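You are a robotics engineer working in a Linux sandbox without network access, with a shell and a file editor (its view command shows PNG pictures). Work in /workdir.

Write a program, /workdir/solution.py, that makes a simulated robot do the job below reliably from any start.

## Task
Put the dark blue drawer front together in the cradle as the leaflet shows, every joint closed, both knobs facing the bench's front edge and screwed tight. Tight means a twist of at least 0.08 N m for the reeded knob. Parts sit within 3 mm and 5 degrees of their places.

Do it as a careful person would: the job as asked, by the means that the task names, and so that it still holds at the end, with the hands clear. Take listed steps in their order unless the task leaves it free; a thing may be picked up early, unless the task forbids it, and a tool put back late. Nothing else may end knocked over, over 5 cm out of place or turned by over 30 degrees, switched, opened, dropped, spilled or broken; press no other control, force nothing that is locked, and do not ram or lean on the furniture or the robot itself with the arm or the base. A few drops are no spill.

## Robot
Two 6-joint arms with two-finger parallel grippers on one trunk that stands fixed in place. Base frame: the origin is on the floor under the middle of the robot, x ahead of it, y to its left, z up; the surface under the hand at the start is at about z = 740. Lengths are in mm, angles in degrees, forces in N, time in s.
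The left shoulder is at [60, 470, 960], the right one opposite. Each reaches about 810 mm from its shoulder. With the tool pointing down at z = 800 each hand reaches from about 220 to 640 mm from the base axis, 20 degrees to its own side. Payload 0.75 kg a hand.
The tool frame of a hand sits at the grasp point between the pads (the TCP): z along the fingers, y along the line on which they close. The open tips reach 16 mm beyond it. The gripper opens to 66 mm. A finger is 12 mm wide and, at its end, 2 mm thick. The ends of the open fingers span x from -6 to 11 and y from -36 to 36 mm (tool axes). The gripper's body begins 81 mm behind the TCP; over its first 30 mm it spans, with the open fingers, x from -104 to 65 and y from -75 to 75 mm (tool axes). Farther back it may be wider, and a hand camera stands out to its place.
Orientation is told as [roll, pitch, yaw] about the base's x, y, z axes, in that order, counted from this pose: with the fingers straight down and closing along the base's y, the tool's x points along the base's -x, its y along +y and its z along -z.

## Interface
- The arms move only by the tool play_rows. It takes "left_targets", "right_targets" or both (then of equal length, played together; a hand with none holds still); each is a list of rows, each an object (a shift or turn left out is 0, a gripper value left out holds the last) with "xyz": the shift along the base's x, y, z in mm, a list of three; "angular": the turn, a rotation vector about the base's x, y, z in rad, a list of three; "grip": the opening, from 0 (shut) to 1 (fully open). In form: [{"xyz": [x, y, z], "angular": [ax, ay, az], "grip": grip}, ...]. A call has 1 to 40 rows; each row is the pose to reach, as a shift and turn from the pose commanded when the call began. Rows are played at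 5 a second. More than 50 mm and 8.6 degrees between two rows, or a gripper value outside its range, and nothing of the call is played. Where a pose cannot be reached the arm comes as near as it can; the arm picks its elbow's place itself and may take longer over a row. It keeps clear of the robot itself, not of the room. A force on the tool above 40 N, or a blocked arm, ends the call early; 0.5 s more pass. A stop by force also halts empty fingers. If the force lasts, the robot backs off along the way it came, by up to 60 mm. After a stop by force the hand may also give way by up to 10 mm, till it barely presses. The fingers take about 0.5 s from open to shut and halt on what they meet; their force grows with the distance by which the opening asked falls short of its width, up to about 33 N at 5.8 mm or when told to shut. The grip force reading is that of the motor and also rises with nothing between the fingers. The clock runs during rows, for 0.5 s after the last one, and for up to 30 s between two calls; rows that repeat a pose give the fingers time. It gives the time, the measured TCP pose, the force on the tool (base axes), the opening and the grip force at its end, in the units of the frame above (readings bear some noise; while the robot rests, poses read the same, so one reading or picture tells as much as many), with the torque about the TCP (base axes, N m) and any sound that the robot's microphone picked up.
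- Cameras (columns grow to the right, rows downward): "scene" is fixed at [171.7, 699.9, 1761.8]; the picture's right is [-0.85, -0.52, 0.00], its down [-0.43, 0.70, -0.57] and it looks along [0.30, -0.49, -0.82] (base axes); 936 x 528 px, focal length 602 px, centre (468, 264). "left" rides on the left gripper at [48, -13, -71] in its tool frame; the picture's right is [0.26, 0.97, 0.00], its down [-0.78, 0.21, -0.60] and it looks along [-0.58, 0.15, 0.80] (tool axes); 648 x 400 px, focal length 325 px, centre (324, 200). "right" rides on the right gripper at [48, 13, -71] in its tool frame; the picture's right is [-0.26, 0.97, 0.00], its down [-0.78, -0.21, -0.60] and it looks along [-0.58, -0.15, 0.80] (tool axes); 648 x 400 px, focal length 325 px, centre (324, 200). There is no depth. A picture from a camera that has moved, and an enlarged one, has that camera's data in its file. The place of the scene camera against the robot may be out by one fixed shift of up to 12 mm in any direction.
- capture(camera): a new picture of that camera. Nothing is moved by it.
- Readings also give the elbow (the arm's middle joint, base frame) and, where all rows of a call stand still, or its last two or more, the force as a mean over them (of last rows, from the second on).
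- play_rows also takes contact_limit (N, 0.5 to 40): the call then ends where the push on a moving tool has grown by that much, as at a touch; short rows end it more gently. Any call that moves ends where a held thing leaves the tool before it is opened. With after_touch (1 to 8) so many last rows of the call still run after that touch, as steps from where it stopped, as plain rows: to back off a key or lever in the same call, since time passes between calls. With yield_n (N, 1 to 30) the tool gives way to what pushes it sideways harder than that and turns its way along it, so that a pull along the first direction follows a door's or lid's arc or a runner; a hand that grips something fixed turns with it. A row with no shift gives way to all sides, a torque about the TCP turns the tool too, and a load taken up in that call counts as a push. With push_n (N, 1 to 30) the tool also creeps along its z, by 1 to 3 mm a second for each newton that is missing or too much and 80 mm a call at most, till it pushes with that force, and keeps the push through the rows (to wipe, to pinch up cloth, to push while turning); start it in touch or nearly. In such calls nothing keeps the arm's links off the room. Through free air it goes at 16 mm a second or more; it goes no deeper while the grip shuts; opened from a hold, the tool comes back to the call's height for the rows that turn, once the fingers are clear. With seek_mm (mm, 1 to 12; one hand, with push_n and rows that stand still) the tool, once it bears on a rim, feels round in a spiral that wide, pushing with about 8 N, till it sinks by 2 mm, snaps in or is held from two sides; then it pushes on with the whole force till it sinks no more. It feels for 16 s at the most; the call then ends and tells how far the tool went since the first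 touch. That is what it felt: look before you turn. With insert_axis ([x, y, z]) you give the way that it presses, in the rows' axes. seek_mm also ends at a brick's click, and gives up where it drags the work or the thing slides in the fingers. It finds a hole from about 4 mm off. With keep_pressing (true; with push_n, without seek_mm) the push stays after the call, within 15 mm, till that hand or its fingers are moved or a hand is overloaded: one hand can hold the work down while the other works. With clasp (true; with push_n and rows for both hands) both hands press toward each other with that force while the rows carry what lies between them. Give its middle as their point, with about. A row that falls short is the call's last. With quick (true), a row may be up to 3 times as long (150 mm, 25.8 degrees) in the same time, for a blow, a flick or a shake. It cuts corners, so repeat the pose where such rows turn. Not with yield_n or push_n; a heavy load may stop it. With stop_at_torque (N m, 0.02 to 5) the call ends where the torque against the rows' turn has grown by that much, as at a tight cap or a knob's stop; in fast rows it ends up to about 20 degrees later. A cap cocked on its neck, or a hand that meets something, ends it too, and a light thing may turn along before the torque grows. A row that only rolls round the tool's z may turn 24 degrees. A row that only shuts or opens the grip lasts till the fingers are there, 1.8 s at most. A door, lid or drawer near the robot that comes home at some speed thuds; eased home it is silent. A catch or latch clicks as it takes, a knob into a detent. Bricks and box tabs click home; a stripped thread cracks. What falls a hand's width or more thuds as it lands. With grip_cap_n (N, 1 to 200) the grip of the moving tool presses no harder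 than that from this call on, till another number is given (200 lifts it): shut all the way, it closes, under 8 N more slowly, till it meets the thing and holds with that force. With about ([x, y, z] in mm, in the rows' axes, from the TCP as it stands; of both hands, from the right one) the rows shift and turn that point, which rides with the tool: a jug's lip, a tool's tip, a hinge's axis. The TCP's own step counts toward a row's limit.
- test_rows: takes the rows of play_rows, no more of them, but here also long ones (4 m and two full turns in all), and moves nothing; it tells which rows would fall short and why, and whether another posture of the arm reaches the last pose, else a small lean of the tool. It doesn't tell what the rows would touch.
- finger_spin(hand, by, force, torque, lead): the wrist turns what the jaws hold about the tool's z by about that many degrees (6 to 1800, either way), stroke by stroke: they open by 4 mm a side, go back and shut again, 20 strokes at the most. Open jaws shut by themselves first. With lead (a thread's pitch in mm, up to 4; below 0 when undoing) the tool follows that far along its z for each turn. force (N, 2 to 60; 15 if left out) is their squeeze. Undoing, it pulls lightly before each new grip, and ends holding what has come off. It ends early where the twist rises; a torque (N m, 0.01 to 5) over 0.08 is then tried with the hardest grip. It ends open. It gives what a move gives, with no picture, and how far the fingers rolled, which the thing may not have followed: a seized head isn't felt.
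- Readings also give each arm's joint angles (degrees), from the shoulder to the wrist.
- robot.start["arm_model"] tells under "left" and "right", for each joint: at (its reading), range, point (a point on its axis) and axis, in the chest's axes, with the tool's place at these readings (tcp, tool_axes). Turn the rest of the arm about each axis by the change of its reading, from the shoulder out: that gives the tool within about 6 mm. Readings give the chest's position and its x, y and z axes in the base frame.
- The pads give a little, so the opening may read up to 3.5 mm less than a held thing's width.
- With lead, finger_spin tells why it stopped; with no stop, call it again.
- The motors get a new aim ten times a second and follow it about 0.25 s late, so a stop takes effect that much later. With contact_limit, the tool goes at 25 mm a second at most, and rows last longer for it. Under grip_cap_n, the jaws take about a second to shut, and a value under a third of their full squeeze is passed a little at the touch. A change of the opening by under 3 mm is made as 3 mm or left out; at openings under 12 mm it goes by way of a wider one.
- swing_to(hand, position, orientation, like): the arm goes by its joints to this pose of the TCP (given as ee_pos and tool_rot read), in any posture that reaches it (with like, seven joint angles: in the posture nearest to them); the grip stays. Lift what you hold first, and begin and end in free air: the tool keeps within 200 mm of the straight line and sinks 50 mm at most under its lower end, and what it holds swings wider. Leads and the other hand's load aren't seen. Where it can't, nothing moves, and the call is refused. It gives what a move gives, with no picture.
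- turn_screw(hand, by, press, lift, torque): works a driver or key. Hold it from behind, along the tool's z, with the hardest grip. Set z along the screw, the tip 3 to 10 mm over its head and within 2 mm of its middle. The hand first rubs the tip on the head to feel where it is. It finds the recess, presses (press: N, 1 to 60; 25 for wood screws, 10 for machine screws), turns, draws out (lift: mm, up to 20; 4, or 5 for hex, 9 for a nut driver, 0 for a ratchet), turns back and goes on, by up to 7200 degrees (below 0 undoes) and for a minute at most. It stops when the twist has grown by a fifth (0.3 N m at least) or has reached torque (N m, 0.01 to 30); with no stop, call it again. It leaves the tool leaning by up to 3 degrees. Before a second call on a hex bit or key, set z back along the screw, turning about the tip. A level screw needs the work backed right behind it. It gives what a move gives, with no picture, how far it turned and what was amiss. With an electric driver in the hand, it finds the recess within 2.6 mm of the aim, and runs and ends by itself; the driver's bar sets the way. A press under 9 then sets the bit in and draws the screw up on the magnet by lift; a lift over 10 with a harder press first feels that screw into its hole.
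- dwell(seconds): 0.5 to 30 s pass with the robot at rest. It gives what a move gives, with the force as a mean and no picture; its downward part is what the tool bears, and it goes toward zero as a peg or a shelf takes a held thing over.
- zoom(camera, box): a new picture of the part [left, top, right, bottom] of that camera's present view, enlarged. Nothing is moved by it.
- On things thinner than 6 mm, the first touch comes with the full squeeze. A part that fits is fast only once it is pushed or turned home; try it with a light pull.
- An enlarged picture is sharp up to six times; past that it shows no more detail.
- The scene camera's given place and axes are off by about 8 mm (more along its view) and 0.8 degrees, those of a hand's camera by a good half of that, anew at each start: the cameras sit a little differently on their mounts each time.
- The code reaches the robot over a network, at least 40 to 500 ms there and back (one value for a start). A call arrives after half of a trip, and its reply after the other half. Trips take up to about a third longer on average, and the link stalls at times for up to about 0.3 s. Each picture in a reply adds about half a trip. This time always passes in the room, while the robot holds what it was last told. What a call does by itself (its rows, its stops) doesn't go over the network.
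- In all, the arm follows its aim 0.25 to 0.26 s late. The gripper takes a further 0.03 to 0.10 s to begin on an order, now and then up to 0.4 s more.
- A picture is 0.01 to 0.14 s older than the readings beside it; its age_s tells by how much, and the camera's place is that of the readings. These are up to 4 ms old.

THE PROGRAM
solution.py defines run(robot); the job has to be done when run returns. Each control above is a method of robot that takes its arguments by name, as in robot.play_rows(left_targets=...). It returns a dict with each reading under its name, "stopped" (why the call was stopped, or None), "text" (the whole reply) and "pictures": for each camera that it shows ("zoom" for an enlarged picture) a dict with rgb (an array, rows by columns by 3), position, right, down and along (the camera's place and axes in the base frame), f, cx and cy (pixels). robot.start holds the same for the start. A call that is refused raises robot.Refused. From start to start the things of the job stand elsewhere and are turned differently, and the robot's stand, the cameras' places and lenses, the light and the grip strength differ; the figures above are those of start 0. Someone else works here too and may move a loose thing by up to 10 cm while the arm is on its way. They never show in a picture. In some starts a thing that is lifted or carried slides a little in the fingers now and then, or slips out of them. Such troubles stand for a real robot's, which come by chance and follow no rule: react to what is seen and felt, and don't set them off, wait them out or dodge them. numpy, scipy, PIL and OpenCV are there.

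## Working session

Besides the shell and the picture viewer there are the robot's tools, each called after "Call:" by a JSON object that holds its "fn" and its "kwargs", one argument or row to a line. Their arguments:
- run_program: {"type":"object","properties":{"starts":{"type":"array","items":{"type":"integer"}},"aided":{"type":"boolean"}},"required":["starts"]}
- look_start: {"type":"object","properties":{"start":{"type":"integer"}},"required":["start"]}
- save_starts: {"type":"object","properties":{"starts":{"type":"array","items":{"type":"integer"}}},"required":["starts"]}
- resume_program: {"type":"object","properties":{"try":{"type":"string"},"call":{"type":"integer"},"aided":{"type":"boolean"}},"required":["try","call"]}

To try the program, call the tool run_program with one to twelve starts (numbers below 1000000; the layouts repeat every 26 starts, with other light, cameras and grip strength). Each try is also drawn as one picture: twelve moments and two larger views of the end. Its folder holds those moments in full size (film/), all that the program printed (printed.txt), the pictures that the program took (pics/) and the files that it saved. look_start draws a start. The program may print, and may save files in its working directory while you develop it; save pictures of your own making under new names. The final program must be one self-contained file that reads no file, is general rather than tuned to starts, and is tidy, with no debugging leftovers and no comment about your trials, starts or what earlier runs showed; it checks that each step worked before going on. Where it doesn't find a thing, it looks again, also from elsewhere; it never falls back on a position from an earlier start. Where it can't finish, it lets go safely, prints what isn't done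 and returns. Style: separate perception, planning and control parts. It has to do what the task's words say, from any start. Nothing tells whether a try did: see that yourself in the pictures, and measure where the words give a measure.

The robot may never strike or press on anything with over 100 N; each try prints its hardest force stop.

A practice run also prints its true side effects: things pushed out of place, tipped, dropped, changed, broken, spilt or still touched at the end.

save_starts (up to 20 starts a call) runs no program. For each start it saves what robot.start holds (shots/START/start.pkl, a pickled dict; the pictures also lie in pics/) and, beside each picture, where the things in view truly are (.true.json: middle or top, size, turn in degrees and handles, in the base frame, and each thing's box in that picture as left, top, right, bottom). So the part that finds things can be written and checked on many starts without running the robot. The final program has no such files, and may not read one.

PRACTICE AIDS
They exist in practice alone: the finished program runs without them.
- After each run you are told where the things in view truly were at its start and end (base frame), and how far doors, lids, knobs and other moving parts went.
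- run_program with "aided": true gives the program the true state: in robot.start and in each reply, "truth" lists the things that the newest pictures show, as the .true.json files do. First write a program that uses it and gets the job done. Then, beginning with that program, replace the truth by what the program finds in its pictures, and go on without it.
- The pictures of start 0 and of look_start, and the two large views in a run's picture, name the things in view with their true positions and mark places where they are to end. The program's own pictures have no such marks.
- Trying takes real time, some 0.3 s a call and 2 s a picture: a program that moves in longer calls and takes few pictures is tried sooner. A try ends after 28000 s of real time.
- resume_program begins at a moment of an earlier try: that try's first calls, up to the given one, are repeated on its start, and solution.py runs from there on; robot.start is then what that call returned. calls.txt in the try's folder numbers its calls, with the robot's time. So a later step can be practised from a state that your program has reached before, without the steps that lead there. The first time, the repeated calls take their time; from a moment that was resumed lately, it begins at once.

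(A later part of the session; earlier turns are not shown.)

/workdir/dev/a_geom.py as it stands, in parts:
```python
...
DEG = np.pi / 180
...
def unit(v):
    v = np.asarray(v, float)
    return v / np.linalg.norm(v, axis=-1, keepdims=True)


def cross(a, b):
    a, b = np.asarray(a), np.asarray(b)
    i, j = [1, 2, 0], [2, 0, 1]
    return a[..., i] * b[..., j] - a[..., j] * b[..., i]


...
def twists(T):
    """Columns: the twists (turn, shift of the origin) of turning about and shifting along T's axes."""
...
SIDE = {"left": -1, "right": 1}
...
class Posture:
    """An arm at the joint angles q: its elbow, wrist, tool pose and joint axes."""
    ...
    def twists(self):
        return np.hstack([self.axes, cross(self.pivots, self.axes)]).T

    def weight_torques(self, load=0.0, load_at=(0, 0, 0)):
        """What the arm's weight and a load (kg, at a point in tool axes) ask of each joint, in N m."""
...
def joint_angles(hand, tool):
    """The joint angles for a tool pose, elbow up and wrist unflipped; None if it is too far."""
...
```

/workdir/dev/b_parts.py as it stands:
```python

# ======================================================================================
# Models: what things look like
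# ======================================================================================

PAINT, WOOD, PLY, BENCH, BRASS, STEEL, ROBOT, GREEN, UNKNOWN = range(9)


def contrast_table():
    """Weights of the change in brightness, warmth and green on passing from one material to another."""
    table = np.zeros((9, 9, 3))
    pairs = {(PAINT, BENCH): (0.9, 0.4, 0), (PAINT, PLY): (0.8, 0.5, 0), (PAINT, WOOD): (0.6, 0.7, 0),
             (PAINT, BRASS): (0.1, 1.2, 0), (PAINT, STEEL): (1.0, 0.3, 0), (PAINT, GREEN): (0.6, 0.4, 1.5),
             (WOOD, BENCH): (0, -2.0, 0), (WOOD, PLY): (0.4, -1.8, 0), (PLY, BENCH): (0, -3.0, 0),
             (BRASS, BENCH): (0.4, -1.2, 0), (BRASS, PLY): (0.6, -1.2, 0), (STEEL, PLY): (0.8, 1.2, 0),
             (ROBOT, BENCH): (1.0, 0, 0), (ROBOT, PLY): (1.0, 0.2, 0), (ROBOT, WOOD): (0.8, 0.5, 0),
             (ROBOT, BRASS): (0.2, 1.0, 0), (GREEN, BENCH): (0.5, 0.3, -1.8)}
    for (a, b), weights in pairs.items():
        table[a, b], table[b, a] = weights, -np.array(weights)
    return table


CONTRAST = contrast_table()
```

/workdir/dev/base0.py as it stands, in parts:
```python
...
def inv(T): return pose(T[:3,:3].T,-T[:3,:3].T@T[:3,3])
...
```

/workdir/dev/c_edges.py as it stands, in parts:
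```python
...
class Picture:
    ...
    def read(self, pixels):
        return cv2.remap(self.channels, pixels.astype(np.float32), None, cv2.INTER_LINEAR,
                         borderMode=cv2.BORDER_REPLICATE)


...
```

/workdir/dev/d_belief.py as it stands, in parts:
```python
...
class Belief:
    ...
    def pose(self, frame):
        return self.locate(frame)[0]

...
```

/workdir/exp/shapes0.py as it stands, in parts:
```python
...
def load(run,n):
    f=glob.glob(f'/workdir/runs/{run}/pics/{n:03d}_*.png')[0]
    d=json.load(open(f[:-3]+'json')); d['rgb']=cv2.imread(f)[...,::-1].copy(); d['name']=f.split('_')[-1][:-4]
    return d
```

View /tmp/a.png

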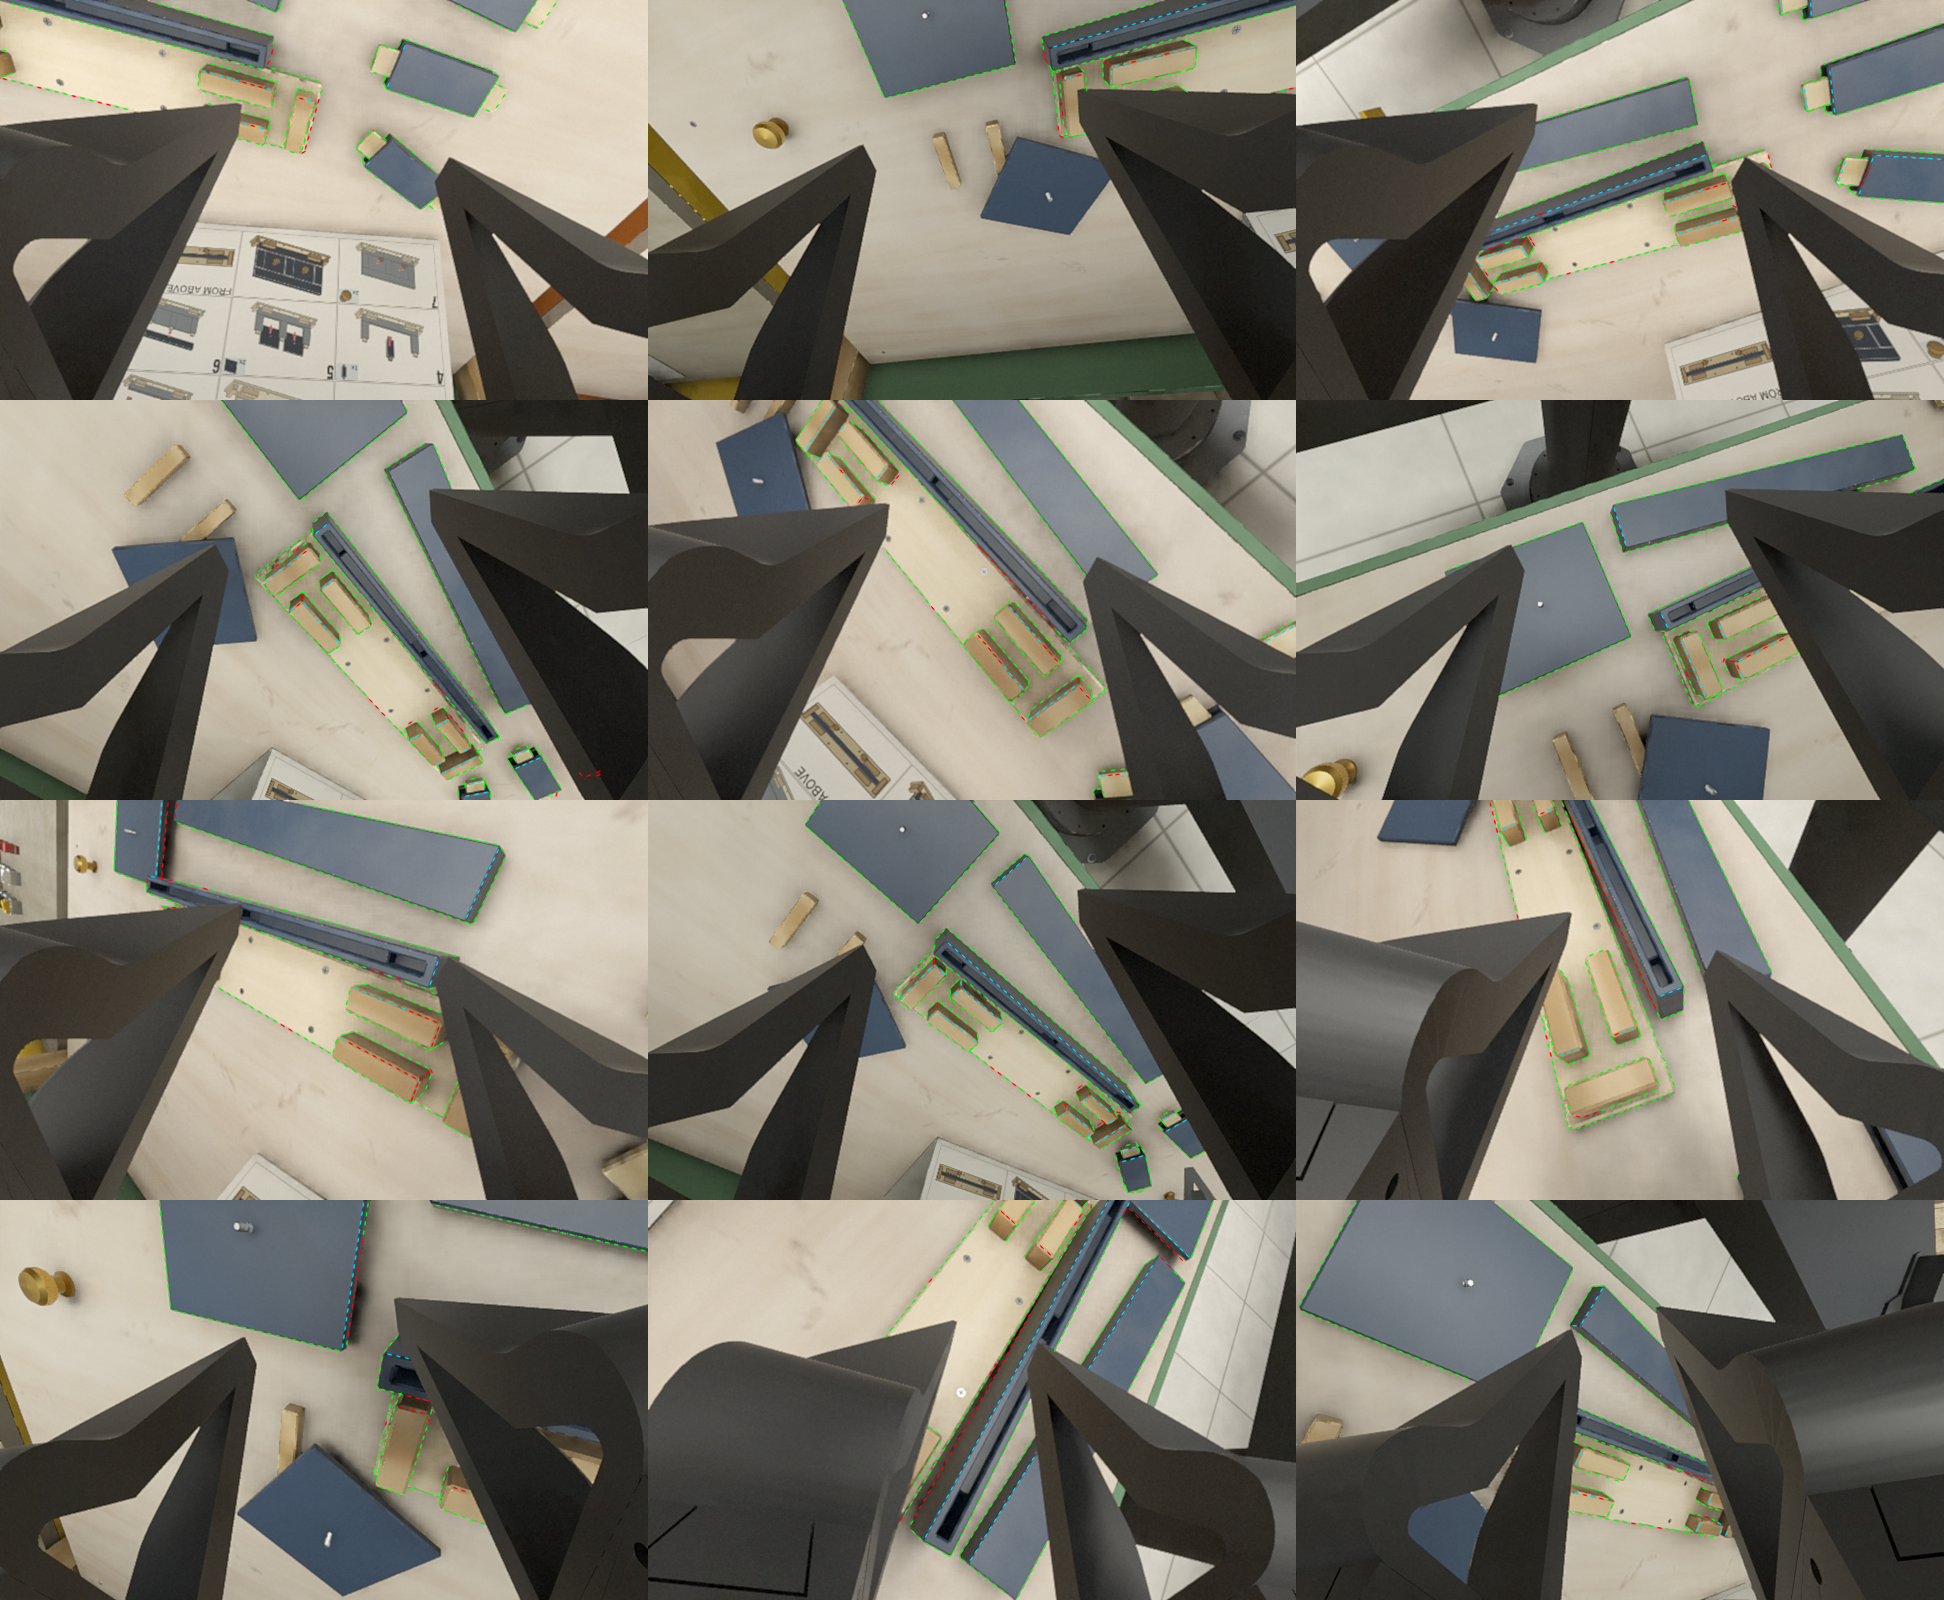

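```bash
cd /workdir; python exp/hid.py 7 18 22 | grep -v '^[lr] '; cat > exp/hid2.py <<'E'
exec(open('/workdir/exp/off.py').read())
def blocks(h,q,prev):
    P=Posture(h,q); Ji=np.linalg.inv(P.twists()); tau=P.weight_torques()
    B={}
    B['off']=(np.eye(6),np.full(6,2*DEG))
    B['toolp']=((Ji@twists(P.tool))[:,3:],np.full(3,3.))
    B['toolr']=((Ji@twists(P.tool@pose(None,(48,0,-71))))[:,:2],np.full(2,1*DEG))
    B['basep']=((Ji@twists(pose(None,P.shoulder)))[:,3:],np.full(3,3.))
    B['baser']=((Ji@twists(pose(None,P.shoulder)))[:,:2],np.full(2,.5*DEG))
    B['comp']=(np.diag(tau)[:,1:5],np.array([.2,.3,1,1])*DEG)
    B['link']=(Ji@np.array([np.r_[0,0,0,unit(P.elbow-P.shoulder)],np.r_[0,0,0,unit(P.wrist-P.elbow)]]).T,np.full(2,3.))
    B['back']=(np.diag(np.sign(q-prev)),np.full(6,.2*DEG))
    B['sgn']=(np.diag(np.tanh(tau/0.05))[:,3:5],np.full(2,.3*DEG))
    B['gain']=(np.diag(q),np.full(6,.01))
    return B
data={}
for s in (3,7,18,22): data.update(pickle.load(open(f'/tmp/hid{s}.pkl','rb')))
def fit(s,h,names,show=False):
    A=[];y=[];W=[];raw=[]
    for k in range(1,15):
        q,d,C,cmd,r=data[s,h,k]; b=blocks(h,q,data[s,h,k-1][0])
        P=Posture(h,q); Jt=np.linalg.solve(twists(P.tool),P.twists()); Ji=np.linalg.inv(Jt)
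        C=C+Ji@np.diag(np.array([.03*DEG]*3+[.15]*3)**2)@Ji.T
        L=np.linalg.cholesky(np.linalg.inv(C)).T; a=np.hstack([b[n][0] for n in names]); sg=np.concatenate([b[n][1] for n in names])
        A.append(L@a*sg); y.append(L@d); raw.append((a*sg,d,Jt))
    A=np.array(A); y=np.array(y); w=np.ones(len(A))
    for it in range(8):
        Aw=(A*w[:,None,None]).reshape(-1,A.shape[2]); H=Aw.T@Aw+np.eye(A.shape[2]); x=np.linalg.solve(H,Aw.T@(y*w[:,None]).ravel()); chi=((A@x-y)**2).sum(1); w=1/np.sqrt(1+chi/15)
    res=np.array([Jt@(d-a@x) for a,d,Jt in raw]); res[:,:3]/=DEG
    if show:
        o=0;t=''
        for n in names:
            m=len(b[n][1]); t+=' %s %s'%(n,x[o:o+m]*b[n][1]/(1 if n in('toolp','basep','link') else .01 if n=='gain' else DEG)); o+=m
        print(s,h[0],t)
    return np.median(chi),np.median(np.linalg.norm(res[:,:3],axis=1)),np.median(np.linalg.norm(res[:,3:],axis=1))
for names in (['off'],['off','toolp'],['off','toolp','toolr'],['off','toolp','toolr','comp'],['off','toolp','toolr','basep'],['off','toolp','toolr','link'],['off','toolp','toolr','back'],['off','toolp','toolr','sgn'],['off','toolp','toolr','gain'],['off','toolp','toolr','comp','basep','baser'],['off','toolp','toolr','comp','back'],['off','toolp','toolr','comp','back','basep','link','gain','sgn']):
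    r=np.array([fit(s,h,names) for s in (3,7,18,22) for h in SIDE]); print(names,r[:,0].round(1),r.mean(0))
for s in (3,7,18,22):
    for h in SIDE: fit(s,h,['off','toolp','toolr','comp','back','basep'],True)
E
python exp/hid2.py
```

```text
cradle 0.8306451612903226 [522.34  39.57 740.  ]
7 cradle [522.27  39.84 740.01] [-0.   -0.    0.05] [0.9, 1.0, 0.99, 0.99, 0.99, 0.96, 0.86]
cradle 0.88 [472.47  89.92 740.  ]
18 cradle [472.47  89.7  740.01] [ 0.   -0.   -0.01] [0.94, 1.0, 0.99, 0.99, 0.99, 0.98, 0.99, 0.93]
bad 1 right [109. 170.]
cradle 0.9636363636363636 [472.61  89.66 740.  ]
22 cradle [472.28  89.96 740.01] [-0.   -0.    0.06] [0.87, 0.99, 0.99, 0.99, 0.99, 0.89, 0.99, 0.91]
['off'] [11.4 18.3 18.7 15.8 11.7 11.8 16.  21.3] [15.63  0.32  1.41]
['off', 'toolp'] [10.7 14.  18.3 11.5  5.7  7.9 10.6 13.7] [11.54  0.3   1.09]
['off', 'toolp', 'toolr'] [ 8.7 12.6 17.2 12.   5.9  8.2  7.  10.1] [10.2   0.29  1.08]
['off', 'toolp', 'toolr', 'comp'] [ 9.9 13.5 10.1  6.8  4.4  7.3  6.7  9.2] [8.5  0.26 0.95]
['off', 'toolp', 'toolr', 'basep'] [ 7.1  8.4  4.8  5.2  5.3  7.6  3.8 10.3] [6.58 0.23 0.91]
['off', 'toolp', 'toolr', 'link'] [ 9.5  9.5  7.7  6.9  5.4  8.7  6.2 11.4] [8.15 0.26 0.93]
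['off', 'toolp', 'toolr', 'back'] [ 8.4  9.2 15.9  9.6  4.7  8.4  6.7  8.2] [8.89 0.26 1.03]
['off', 'toolp', 'toolr', 'sgn'] [ 9.2 13.2 13.  11.6  5.6  7.9  6.5  9.9] [9.61 0.29 1.06]
['off', 'toolp', 'toolr', 'gain'] [7.4 8.6 9.7 8.3 4.7 7.3 6.3 8.3] [7.57 0.26 0.93]
['off', 'toolp', 'toolr', 'comp', 'basep', 'baser'] [3.4 8.1 4.  4.8 3.2 7.4 2.9 6.8] [5.08 0.21 0.76]
['off', 'toolp', 'toolr', 'comp', 'back'] [7.7 7.1 7.8 7.  4.2 6.5 5.8 8.6] [6.85 0.24 0.89]
['off', 'toolp', 'toolr', 'comp', 'back', 'basep', 'link', 'gain', 'sgn'] [4.4 5.  3.5 3.6 2.  4.  1.7 6.4] [3.84 0.18 0.64]
3 l  off [0.17 0.04 0.07 0.14 0.51 0.7 ] toolp [ 1.31 -0.74 -2.07] toolr [-0.07 -0.05] comp [ 0.02 -0.21  0.1   0.48] back [0.02 0.02 0.02 0.11 0.05 0.01] basep [ 0.2   0.21 -3.02]
3 r  off [ 0.47  0.11 -0.07 -2.29  0.4   0.84] toolp [ 1.44  0.29 -1.29] toolr [0.06 0.03] comp [ 0.01 -0.01 -0.2   0.13] back [0.02 0.08 0.12 0.13 0.08 0.12] basep [-0.02  3.13 -0.99]
7 l  off [ 0.9  -0.18  0.07 -2.49  1.21  0.98] toolp [0.81 0.   0.93] toolr [-0.14 -0.08] comp [ 0.01  0.08  0.02 -0.05] back [0.07 0.06 0.08 0.09 0.03 0.09] basep [ 5.69 -1.46  0.8 ]
7 r  off [ 0.53  0.27 -0.47 -2.24  0.93 -0.62] toolp [ 1.33  0.55 -0.22] toolr [0.07 0.02] comp [ 0.    0.11 -0.53 -0.16] back [ 0.04  0.04  0.07  0.08 -0.    0.08] basep [2.98 2.28 0.86]
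18 l  off [ 0.73 -0.28  0.08 -2.74 -0.29 -0.87] toolp [ 1.91 -0.31 -0.71] toolr [-0.14  0.21] comp [ 0.08  0.03 -0.35 -0.01] back [-0.   -0.   -0.01  0.06 -0.01  0.07] basep [ 0.27 -2.13  0.48]
18 r  off [-0.36 -0.14  0.08  1.29 -0.03 -0.83] toolp [ 1.53  0.22 -1.37] toolr [-0.02 -0.11] comp [ 0.03 -0.05  0.04 -0.52] back [0.02 0.03 0.07 0.09 0.06 0.12] basep [ 0.05 -1.67 -1.78]
22 l  off [-0.85 -0.56  0.18  3.03  0.58 -2.54] toolp [ 1.68 -0.1  -0.53] toolr [-0.01 -0.01] comp [ 0.06 -0.01  0.09 -0.16] back [0.05 0.03 0.03 0.12 0.03 0.06] basep [ 2.96  1.91 -1.62]
22 r  off [-1.58 -0.69  0.9   4.19 -0.32 -1.51] toolp [ 1.47 -0.21 -1.44] toolr [-0.05 -0.23] comp [ 0.03 -0.14 -0.96 -0.47] back [0.03 0.06 0.08 0.04 0.03 0.11] basep [-0.46 -1.77 -2.33]
```

```bash
cd /workdir; cat > exp/kp.py <<'E'
exec(open('/workdir/exp/off.py').read())
for s in (3,7,18,22):
    L=pickle.load(open(f'runs/006_start{s}/log.pkl','rb'))['log']
    for h in SIDE:
        X=[];Y=[];G=[];Q=[]
        for e in L[1:]:
            r=e['r']; q=np.delete(r[h+'_joint angles'],2)*DEG; qc=joint_angles(h,e['cmd'][h]); P=Posture(h,q)
            F=np.array(r.get(h+'_mean force',r[h+'_ft_force'])); M=np.array(r[h+'_wrist_torque']); p=P.tool[:3,3]
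            tw=P.twists(); tau=tw[:3].T@M+((tw[3:].T+cross(tw[:3].T,p))@F)/1000
            X.append(qc-q);Y.append(tau);G.append(P.weight_torques());Q.append(q)
        X,Y,G,Q=map(np.array,(X,Y,G,Q)); o=''
        for j in range(6):
            A=np.c_[X[:,j],G[:,j],np.ones(len(X))]; c=np.linalg.lstsq(A,Y[:,j],rcond=None)[0]; o+=' | %.0f %.2f %.2f (%.2f)'%(*c,np.std(A@c-Y[:,j]))
        print(s,h[0],o)
        if s==3 and h=='left':
            for k in range(len(X)): print(k+1,((Q[k]-Q[k-1])/DEG).round(1),X[k]/DEG,Y[k],G[k][1:5])
E
python exp/kp.py; python - <<'E'
import pickle,json,glob,numpy as np
for s in range(26):
    d=pickle.load(open(f'/workdir/shots/{s}/start.pkl','rb')); p=d['pictures']['scene']
    lf=[(t['centre'],t['yaw']) for f in glob.glob(f'/workdir/shots/{s}/pics/*.true.json') for t in json.load(open(f))['things'] if t['name']=='leaflet']
    print(s,np.round(p['position']),np.round(p['along'],2),round(p['f']),lf[:1],d['chest position'],np.round(d['left_ee_pos']),np.round(d['right_ee_pos']))
E
```

```text
3 l  | -6 0.00 -0.14 (0.55) | -27 -0.34 1.94 (0.71) | -179 3.51 -10.13 (1.62) | 2 -0.58 -0.13 (0.27) | -70 -4.29 -0.28 (1.33) | -0 1.05 -0.04 (0.05)
1 [   4.7   11.6  -19.4    4.2   48.7 -125.1] [ 0.38  0.53 -0.74 -0.27  0.33 -0.14] [ 0.02  0.48  2.91 -0.36  1.48  0.01] [ 5.22  3.34 -0.1  -0.03]
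2 [-14.    3.6   7.9  30.4 -21.3  36. ] [-0.26  0.72  0.14  0.82  0.13 -0.58] [-0.2  -1.8  -1.77  0.46 -0.04 -0.04] [ 5.49  3.27 -0.28  0.  ]
3 [-12.   12.3   0.9   6.6   8.9 -51.7] [-0.27  0.79 -0.02 -0.19  0.39 -1.07] [ 0.37 -0.86 -0.46  0.22 -0.06  0.01] [ 6.03  2.74 -0.34 -0.21]
4 [-9.7  2.4  3.5 14.4  2.2 39.6] [-0.29  1.2  -0.33  0.49  1.14 -0.63] [-0.16 -1.42 -1.16  0.43 -0.19 -0.07] [ 5.99  2.51 -0.36 -0.3 ]
5 [ 17.4  -6.3   6.5  13.4 -35.7  56.9] [-0.01 -1.21  0.36  2.56  0.29 -2.4 ] [-1.56  1.15 -2.13  0.41 -1.37 -0.05] [ 5.75  2.79 -0.26 -0.16]
6 [ -2.9 -16.    0.6 -19.1  24.4 -26.6] [-0.6  -0.93  0.37  0.79  1.04 -1.8 ] [-1.34  0.74 -2.28  0.63 -2.08  0.03] [ 4.67  3.17 -0.36 -0.09]
7 [-12.7  -5.1  23.5  38.8 -20.4  -4. ] [-1.58 -0.47  0.57  1.45  1.91 -2.44] [-1.21  1.14 -1.64  0.51 -1.   -0.04] [ 3.75  2.74 -0.28 -0.3 ]
8 [ -9.8  -7.   -0.3 -23.2  18.5  -3.1] [-0.4   0.29 -1.01  0.83  1.   -1.98] [ 0.33  1.99  1.9  -0.78 -0.76  0.05] [ 3.15  2.83 -0.37 -0.23]
9 [ 27.6  27.3 -34.1 -47.5 -16.4  77.4] [-0.37  0.17  0.24  1.78 -1.38 -1.82] [ 0.31  0.5   3.39 -0.33  2.19  0.02] [ 5.94  3.05 -0.12  0.06]
10 [ -4.6   0.2  10.4  30.2 -12.4   7.5] [-0.46 -0.43  1.22  4.79 -1.08 -4.44] [-0.13 -0.26 -1.71  0.24 -0.47 -0.11] [ 5.67  2.76 -0.2  -0.04]
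11 [ -0.9 -11.4 -12.8 -29.3  15.5  38.9] [-0.24 -2.36  0.77  1.67 -1.61 -1.41] [-0.6   2.49  1.43 -0.39 -0.09  0.03] [ 5.34  3.46 -0.18  0.14]
12 [ -3.9 -33.9  47.8  57.2 -30.4 -67.1] [ -0.8   -0.06   1.6    9.9    0.86 -10.29] [-0.21  0.36 -1.99  0.31 -0.23  0.02] [ 1.93  3.36 -0.18 -0.04]
13 [  4.2  26.1 -24.3 -19.9  26.8 -43.6] [-0.38  1.21 -0.77  1.5   1.16 -2.57] [ 1.32  0.32  2.69 -0.52  1.15  0.06] [ 4.25  3.11 -0.28 -0.05]
14 [ 17.2  -2.8  -9.5 -54.8  -7.2  66.2] [-0.68 -1.33  0.05  2.56 -1.31 -2.7 ] [-0.41  2.65  2.25 -0.17  0.58  0.01] [4.34 3.47 0.   0.26]
15 [ 0.3 -0.1 -0.1  0.6  0.4  0.1] [-0.68 -1.53  0.45  2.56 -1.11 -2.2 ] [ 0.05  1.81  0.42 -0.1  -0.51 -0.07] [ 4.33  3.47 -0.    0.26]
16 [ 0.5 -0.4  0.   0.2  0.6  1.2] [-0.88 -1.43  0.75  2.96 -1.11 -2.8 ] [ 0.11  1.56 -0.66 -0.02 -1.05 -0.06] [ 4.3   3.48 -0.01  0.25]
17 [ 0.4 -0.3  0.   0.3  0.6  1.1] [-0.98 -1.43  1.05  3.26 -1.11 -3.3 ] [-0.54  0.18 -2.73 -0.13 -1.95 -0.06] [ 4.27  3.48 -0.01  0.25]
18 [ 0.1 -0.3  0.5  1.2  0.2  0. ] [-0.78 -1.43  0.85  2.66 -0.71 -2.7 ] [-0.42  0.68 -2.28 -0.16 -1.84 -0.1 ] [ 4.23  3.47 -0.02  0.24]
19 [ 0.  -0.1  0.   0.9  1.1  0.1] [-0.48 -1.63  1.15  2.36 -1.21 -2.2 ] [-0.59  0.57 -1.95 -0.14 -1.61 -0.03] [ 4.21  3.47 -0.03  0.23]
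20 [ 0.1  0.   0.  -0.7  0.   0.1] [-0.88 -1.33  0.85  2.46 -1.81 -2.9 ] [ 0.06  1.01 -0.45  0.08 -0.38  0.02] [ 4.21  3.47 -0.02  0.24]
21 [-0.2  0.   0.  -0.5 -0.8 -0.6] [-0.98 -1.03  0.55  2.36 -1.61 -2.9 ] [0.35 0.77 0.65 0.16 0.41 0.08] [ 4.22  3.47 -0.02  0.24]
22 [-0.4 -0.1 -0.2 -0.8 -0.4 -0.4] [-0.88 -0.63  0.45  2.56 -1.81 -3.1 ] [0.16 1.42 2.64 0.02 1.36 0.05] [ 4.22  3.49 -0.01  0.25]
23 [-0.3  0.  -0.2 -0.4 -0.7 -0.9] [-0.88 -0.33  0.35  2.36 -1.71 -2.8 ] [0.55 1.36 2.98 0.13 1.62 0.06] [ 4.24  3.5  -0.01  0.26]
24 [-0.1  0.  -0.1 -1.  -0.7  0. ] [-1.08 -0.03  0.15  2.76 -1.61 -3.4 ] [0.57 0.75 2.93 0.12 1.78 0.04] [4.25 3.51 0.   0.27]
25 [-0.6  0.  -0.3 -0.3 -0.7 -1.4] [-0.78  0.27  0.15  2.46 -1.51 -2.6 ] [0.38 0.28 2.94 0.13 1.91 0.08] [4.26 3.52 0.01 0.28]
26 [-0.3  0.4 -0.4 -0.4 -0.4 -0.2] [-0.78  0.17  0.25  2.26 -1.71 -3.  ] [0.41 0.32 3.32 0.08 2.16 0.04] [4.31 3.53 0.01 0.28]
27 [-0.4  0.4 -0.3 -0.7 -0.7 -0.9] [-0.68  0.07  0.25  2.36 -1.61 -2.7 ] [0.21 0.72 2.98 0.04 1.83 0.04] [4.35 3.53 0.01 0.29]
28 [ 1.1 -0.1  1.   2.9  2.2  2.3] [-0.28 -1.33  0.75  2.46 -0.81 -2.  ] [-0.16 -0.22 -3.52  0.07 -2.26 -0.02] [ 4.29  3.49 -0.01  0.26]
29 [ 0.  -0.1  0.1  0.6  0.2 -0.2] [-0.18 -1.33  0.75  2.06 -0.81 -1.6 ] [-0.02  0.72 -2.62 -0.02 -1.99 -0.1 ] [ 4.28  3.48 -0.01  0.26]
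30 [ 0.3 -0.2  0.2 -0.1  0.1  0.5] [-0.38 -1.23  0.65  2.36 -0.71 -1.9 ] [-0.37  0.06 -3.07 -0.02 -2.11 -0.05] [ 4.26  3.48 -0.01  0.25]
31 [0.2 0.  0.  0.2 0.6 0.3] [-0.48 -1.33  0.75  2.36 -1.11 -2.  ] [-0.21  0.98 -1.24 -0.06 -1.27 -0.03] [ 4.25  3.48 -0.01  0.25]
32 [ 0.1 -0.1  0.1  0.   0.3  0.2] [-0.48 -1.33  0.75  2.56 -1.21 -2.  ] [-0.8   0.65 -2.26 -0.14 -1.67 -0.  ] [ 4.24  3.47 -0.02  0.25]
33 [-1.2  0.  -0.8 -2.7 -2.6 -2.3] [-0.78  0.17  0.05  2.26 -1.61 -2.7 ] [0.32 1.21 3.29 0.04 1.81 0.04] [4.29 3.52 0.01 0.28]
34 [-0.1  0.  -0.1  0.  -0.1 -0.4] [-0.78  0.27  0.05  2.06 -1.71 -2.5 ] [0.44 0.72 3.39 0.06 2.06 0.03] [4.29 3.53 0.01 0.28]
35 [-0.1  0.   0.  -0.7 -0.4  0.1] [-0.78  0.37 -0.05  2.56 -1.51 -2.8 ] [-0.19  0.4   3.01 -0.08  1.88  0.04] [4.3  3.53 0.01 0.29]
36 [ 0.   0.  -0.1  0.   0.   0. ] [-0.78  0.37  0.05  2.56 -1.51 -2.8 ] [ 0.04  0.41  2.71 -0.06  1.69 -0.  ] [4.3  3.53 0.01 0.29]
37 [0. 0. 0. 0. 0. 0.] [-0.78  0.37  0.05  2.56 -1.51 -2.8 ] [-0.05  0.41  2.48 -0.06  1.53  0.02] [4.3  3.53 0.01 0.29]
3 r  | -77 0.00 0.04 (1.37) | 19 -0.36 2.99 (1.03) | -98 6.21 -20.04 (2.68) | 0 -0.71 -0.18 (0.32) | -13 5.53 1.36 (2.38) | 0 0.74 0.01 (0.04)
7 l  | 12 0.00 -0.14 (0.52) | 14 0.08 0.07 (0.77) | -86 3.28 -7.96 (2.67) | 6 0.71 0.03 (0.25) | -33 -3.20 -1.36 (1.96) | -0 -0.53 0.01 (0.03)
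7 r  | -29 0.00 0.04 (1.17) | -20 -0.16 1.45 (0.67) | -261 8.47 -26.15 (1.47) | 5 -1.73 -0.39 (0.34) | -159 -3.82 -1.24 (1.50) | 0 -0.00 -0.00 (0.05)
18 l  | -21 0.00 -0.01 (1.13) | -22 -0.23 1.49 (0.51) | -174 1.08 -3.79 (1.60) | -6 2.32 0.63 (0.34) | -51 -1.48 -0.62 (1.51) | 1 -0.47 0.02 (0.03)
18 r  | -31 0.00 0.18 (0.83) | 11 0.32 -0.90 (0.92) | -131 0.13 4.74 (3.33) | 1 0.22 0.10 (0.32) | -56 -10.12 -1.95 (2.38) | 0 0.98 0.01 (0.03)
22 l  | 43 0.00 -0.29 (0.64) | -15 0.13 -0.13 (0.59) | -215 5.32 -14.46 (1.33) | -18 -0.85 -0.14 (0.58) | -56 -2.57 -1.01 (1.54) | -1 -1.17 0.01 (0.04)
22 r  | -3 0.00 0.03 (0.62) | 8 0.27 -0.68 (0.90) | -173 8.57 -21.57 (2.24) | 0 0.97 -0.03 (0.29) | -15 -5.67 -0.26 (2.10) | 0 0.77 0.01 (0.05)
0 [ 172.  700. 1762.] [ 0.3  -0.49 -0.82] 602 [] [-0.0, -0.1, 960.0] [ 354.  223. 1027.] [ 287.  -41. 1053.]
1 [ 108.  964. 1427.] [ 0.41 -0.7  -0.58] 670 [] [0.0, -0.1, 959.9] [ 378.  242. 1032.] [344. -85. 988.]
2 [ 171.  549. 1701.] [ 0.28 -0.43 -0.86] 658 [] [-0.1, -0.1, 959.9] [ 326.  138. 1039.] [ 278.  -80. 1088.]
3 [-200.  803. 1882.] [ 0.47 -0.46 -0.75] 725 [([732.0, 324.0, 873.0], -80.0)] [0.0, -0.2, 959.9] [ 369.  283. 1028.] [ 349.  -58. 1007.]
4 [-150. -492. 1552.] [ 0.54  0.47 -0.7 ] 617 [] [-0.1, -0.2, 959.9] [ 284.   62. 1071.] [ 373. -189. 1004.]
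5 [  -8. 1040. 1770.] [ 0.38 -0.61 -0.7 ] 725 [([779.0, 445.0, 873.0], -77.0)] [-0.1, 0.1, 960.0] [441. 373. 997.] [351. -44. 961.]
6 [  66. -461. 1618.] [ 0.41  0.57 -0.71] 662 [] [0.0, 0.0, 959.7] [ 353.  310. 1049.] [349. -55. 960.]
7 [-145.  634. 1447.] [ 0.61 -0.5  -0.61] 636 [] [-0.2, 0.1, 959.7] [ 319.  153. 1060.] [ 377. -182. 1014.]
8 [-149. 1239. 1954.] [ 0.37 -0.67 -0.65] 725 [] [0.1, 0.1, 960.0] [ 333.  122. 1037.] [ 328. -134. 1057.]
9 [ -22. -513. 1507.] [ 0.44  0.6  -0.67] 632 [([632.0, 497.0, 873.0], -91.0)] [0.0, 0.1, 959.9] [ 392.  306. 1070.] [351. -40. 960.]
10 [-545. -720. 2251.] [ 0.5   0.43 -0.75] 725 [([722.0, 370.0, 873.0], -98.0)] [-0.1, -0.1, 960.1] [381. 173. 992.] [ 332. -122. 1002.]
11 [-450.  805. 1670.] [ 0.63 -0.48 -0.61] 725 [([780.0, 386.0, 873.0], -78.0)] [-0.2, -0.1, 959.9] [ 405.  299. 1057.] [ 346.  -75. 1037.]
12 [ 130. -738. 1445.] [ 0.28  0.74 -0.62] 621 [] [-0.0, -0.2, 960.1] [ 362.  209. 1015.] [ 283.  -67. 1077.]
13 [ 208.  996. 1683.] [ 0.21 -0.74 -0.64] 725 [([711.0, 207.0, 873.0], -99.0)] [0.1, -0.1, 960.1] [ 344.   84. 1020.] [ 411. -282. 1010.]
14 [ 171.  929. 1452.] [ 0.31 -0.7  -0.65] 557 [([770.0, 338.0, 873.0], -86.0)] [-0.1, -0.1, 960.3] [ 381.  238. 1013.] [ 341.  -94. 1013.]
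15 [ 256.  834. 1671.] [ 0.27 -0.53 -0.8 ] 694 [([695.0, 476.0, 873.0], -108.0)] [0.1, -0.0, 960.0] [ 408.  246. 1012.] [348. -60. 995.]
16 [ 300. -571. 1532.] [ 0.1   0.64 -0.76] 505 [([735.0, 353.0, 873.0], -78.0)] [0.0, 0.0, 960.0] [368. 200. 999.] [ 277.  -86. 1061.]
17 [-437.  800. 1651.] [ 0.67 -0.46 -0.59] 725 [] [-0.0, 0.1, 960.0] [ 363.  209. 1016.] [ 345.  -79. 1003.]
18 [ -91.  892. 1852.] [ 0.4  -0.49 -0.77] 725 [([675.0, 398.0, 873.0], -100.0)] [-0.1, 0.1, 960.1] [ 358.  279. 1086.] [352. -39. 994.]
19 [-341.  710. 1855.] [ 0.59 -0.37 -0.72] 725 [([644.0, 482.0, 873.0], -84.0)] [-0.2, 0.0, 960.0] [ 362.  210. 1051.] [ 281.  -71. 1081.]
20 [-492.  821. 1627.] [ 0.66 -0.55 -0.51] 725 [([653.0, 363.0, 873.0], -90.0)] [0.1, -0.0, 960.2] [372. 190. 989.] [ 267. -113. 1069.]
21 [ -62. -791. 1820.] [ 0.32  0.6  -0.73] 725 [([713.0, 336.0, 873.0], -77.0)] [0.0, -0.0, 960.0] [ 360.  213. 1051.] [ 405. -103.  961.]
22 [  73.  950. 1416.] [ 0.4  -0.69 -0.6 ] 648 [([706.0, 469.0, 873.0], -94.0)] [-0.0, 0.1, 960.0] [ 392.  334. 1051.] [345. -81. 986.]
23 [-437. -701. 1678.] [ 0.6   0.53 -0.59] 725 [] [0.0, 0.1, 959.9] [ 332.  124. 1042.] [ 379. -177.  999.]
24 [ 301. -658. 1456.] [ 0.13  0.72 -0.69] 518 [([721.0, 341.0, 873.0], -71.0)] [-0.1, 0.1, 960.0] [ 357.  217. 1056.] [ 283.  -63. 1047.]
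25 [-186. 1176. 2083.] [ 0.41 -0.58 -0.7 ] 725 [] [-0.1, 0.1, 960.0] [382. 257. 996.] [ 335. -114. 1008.]
```

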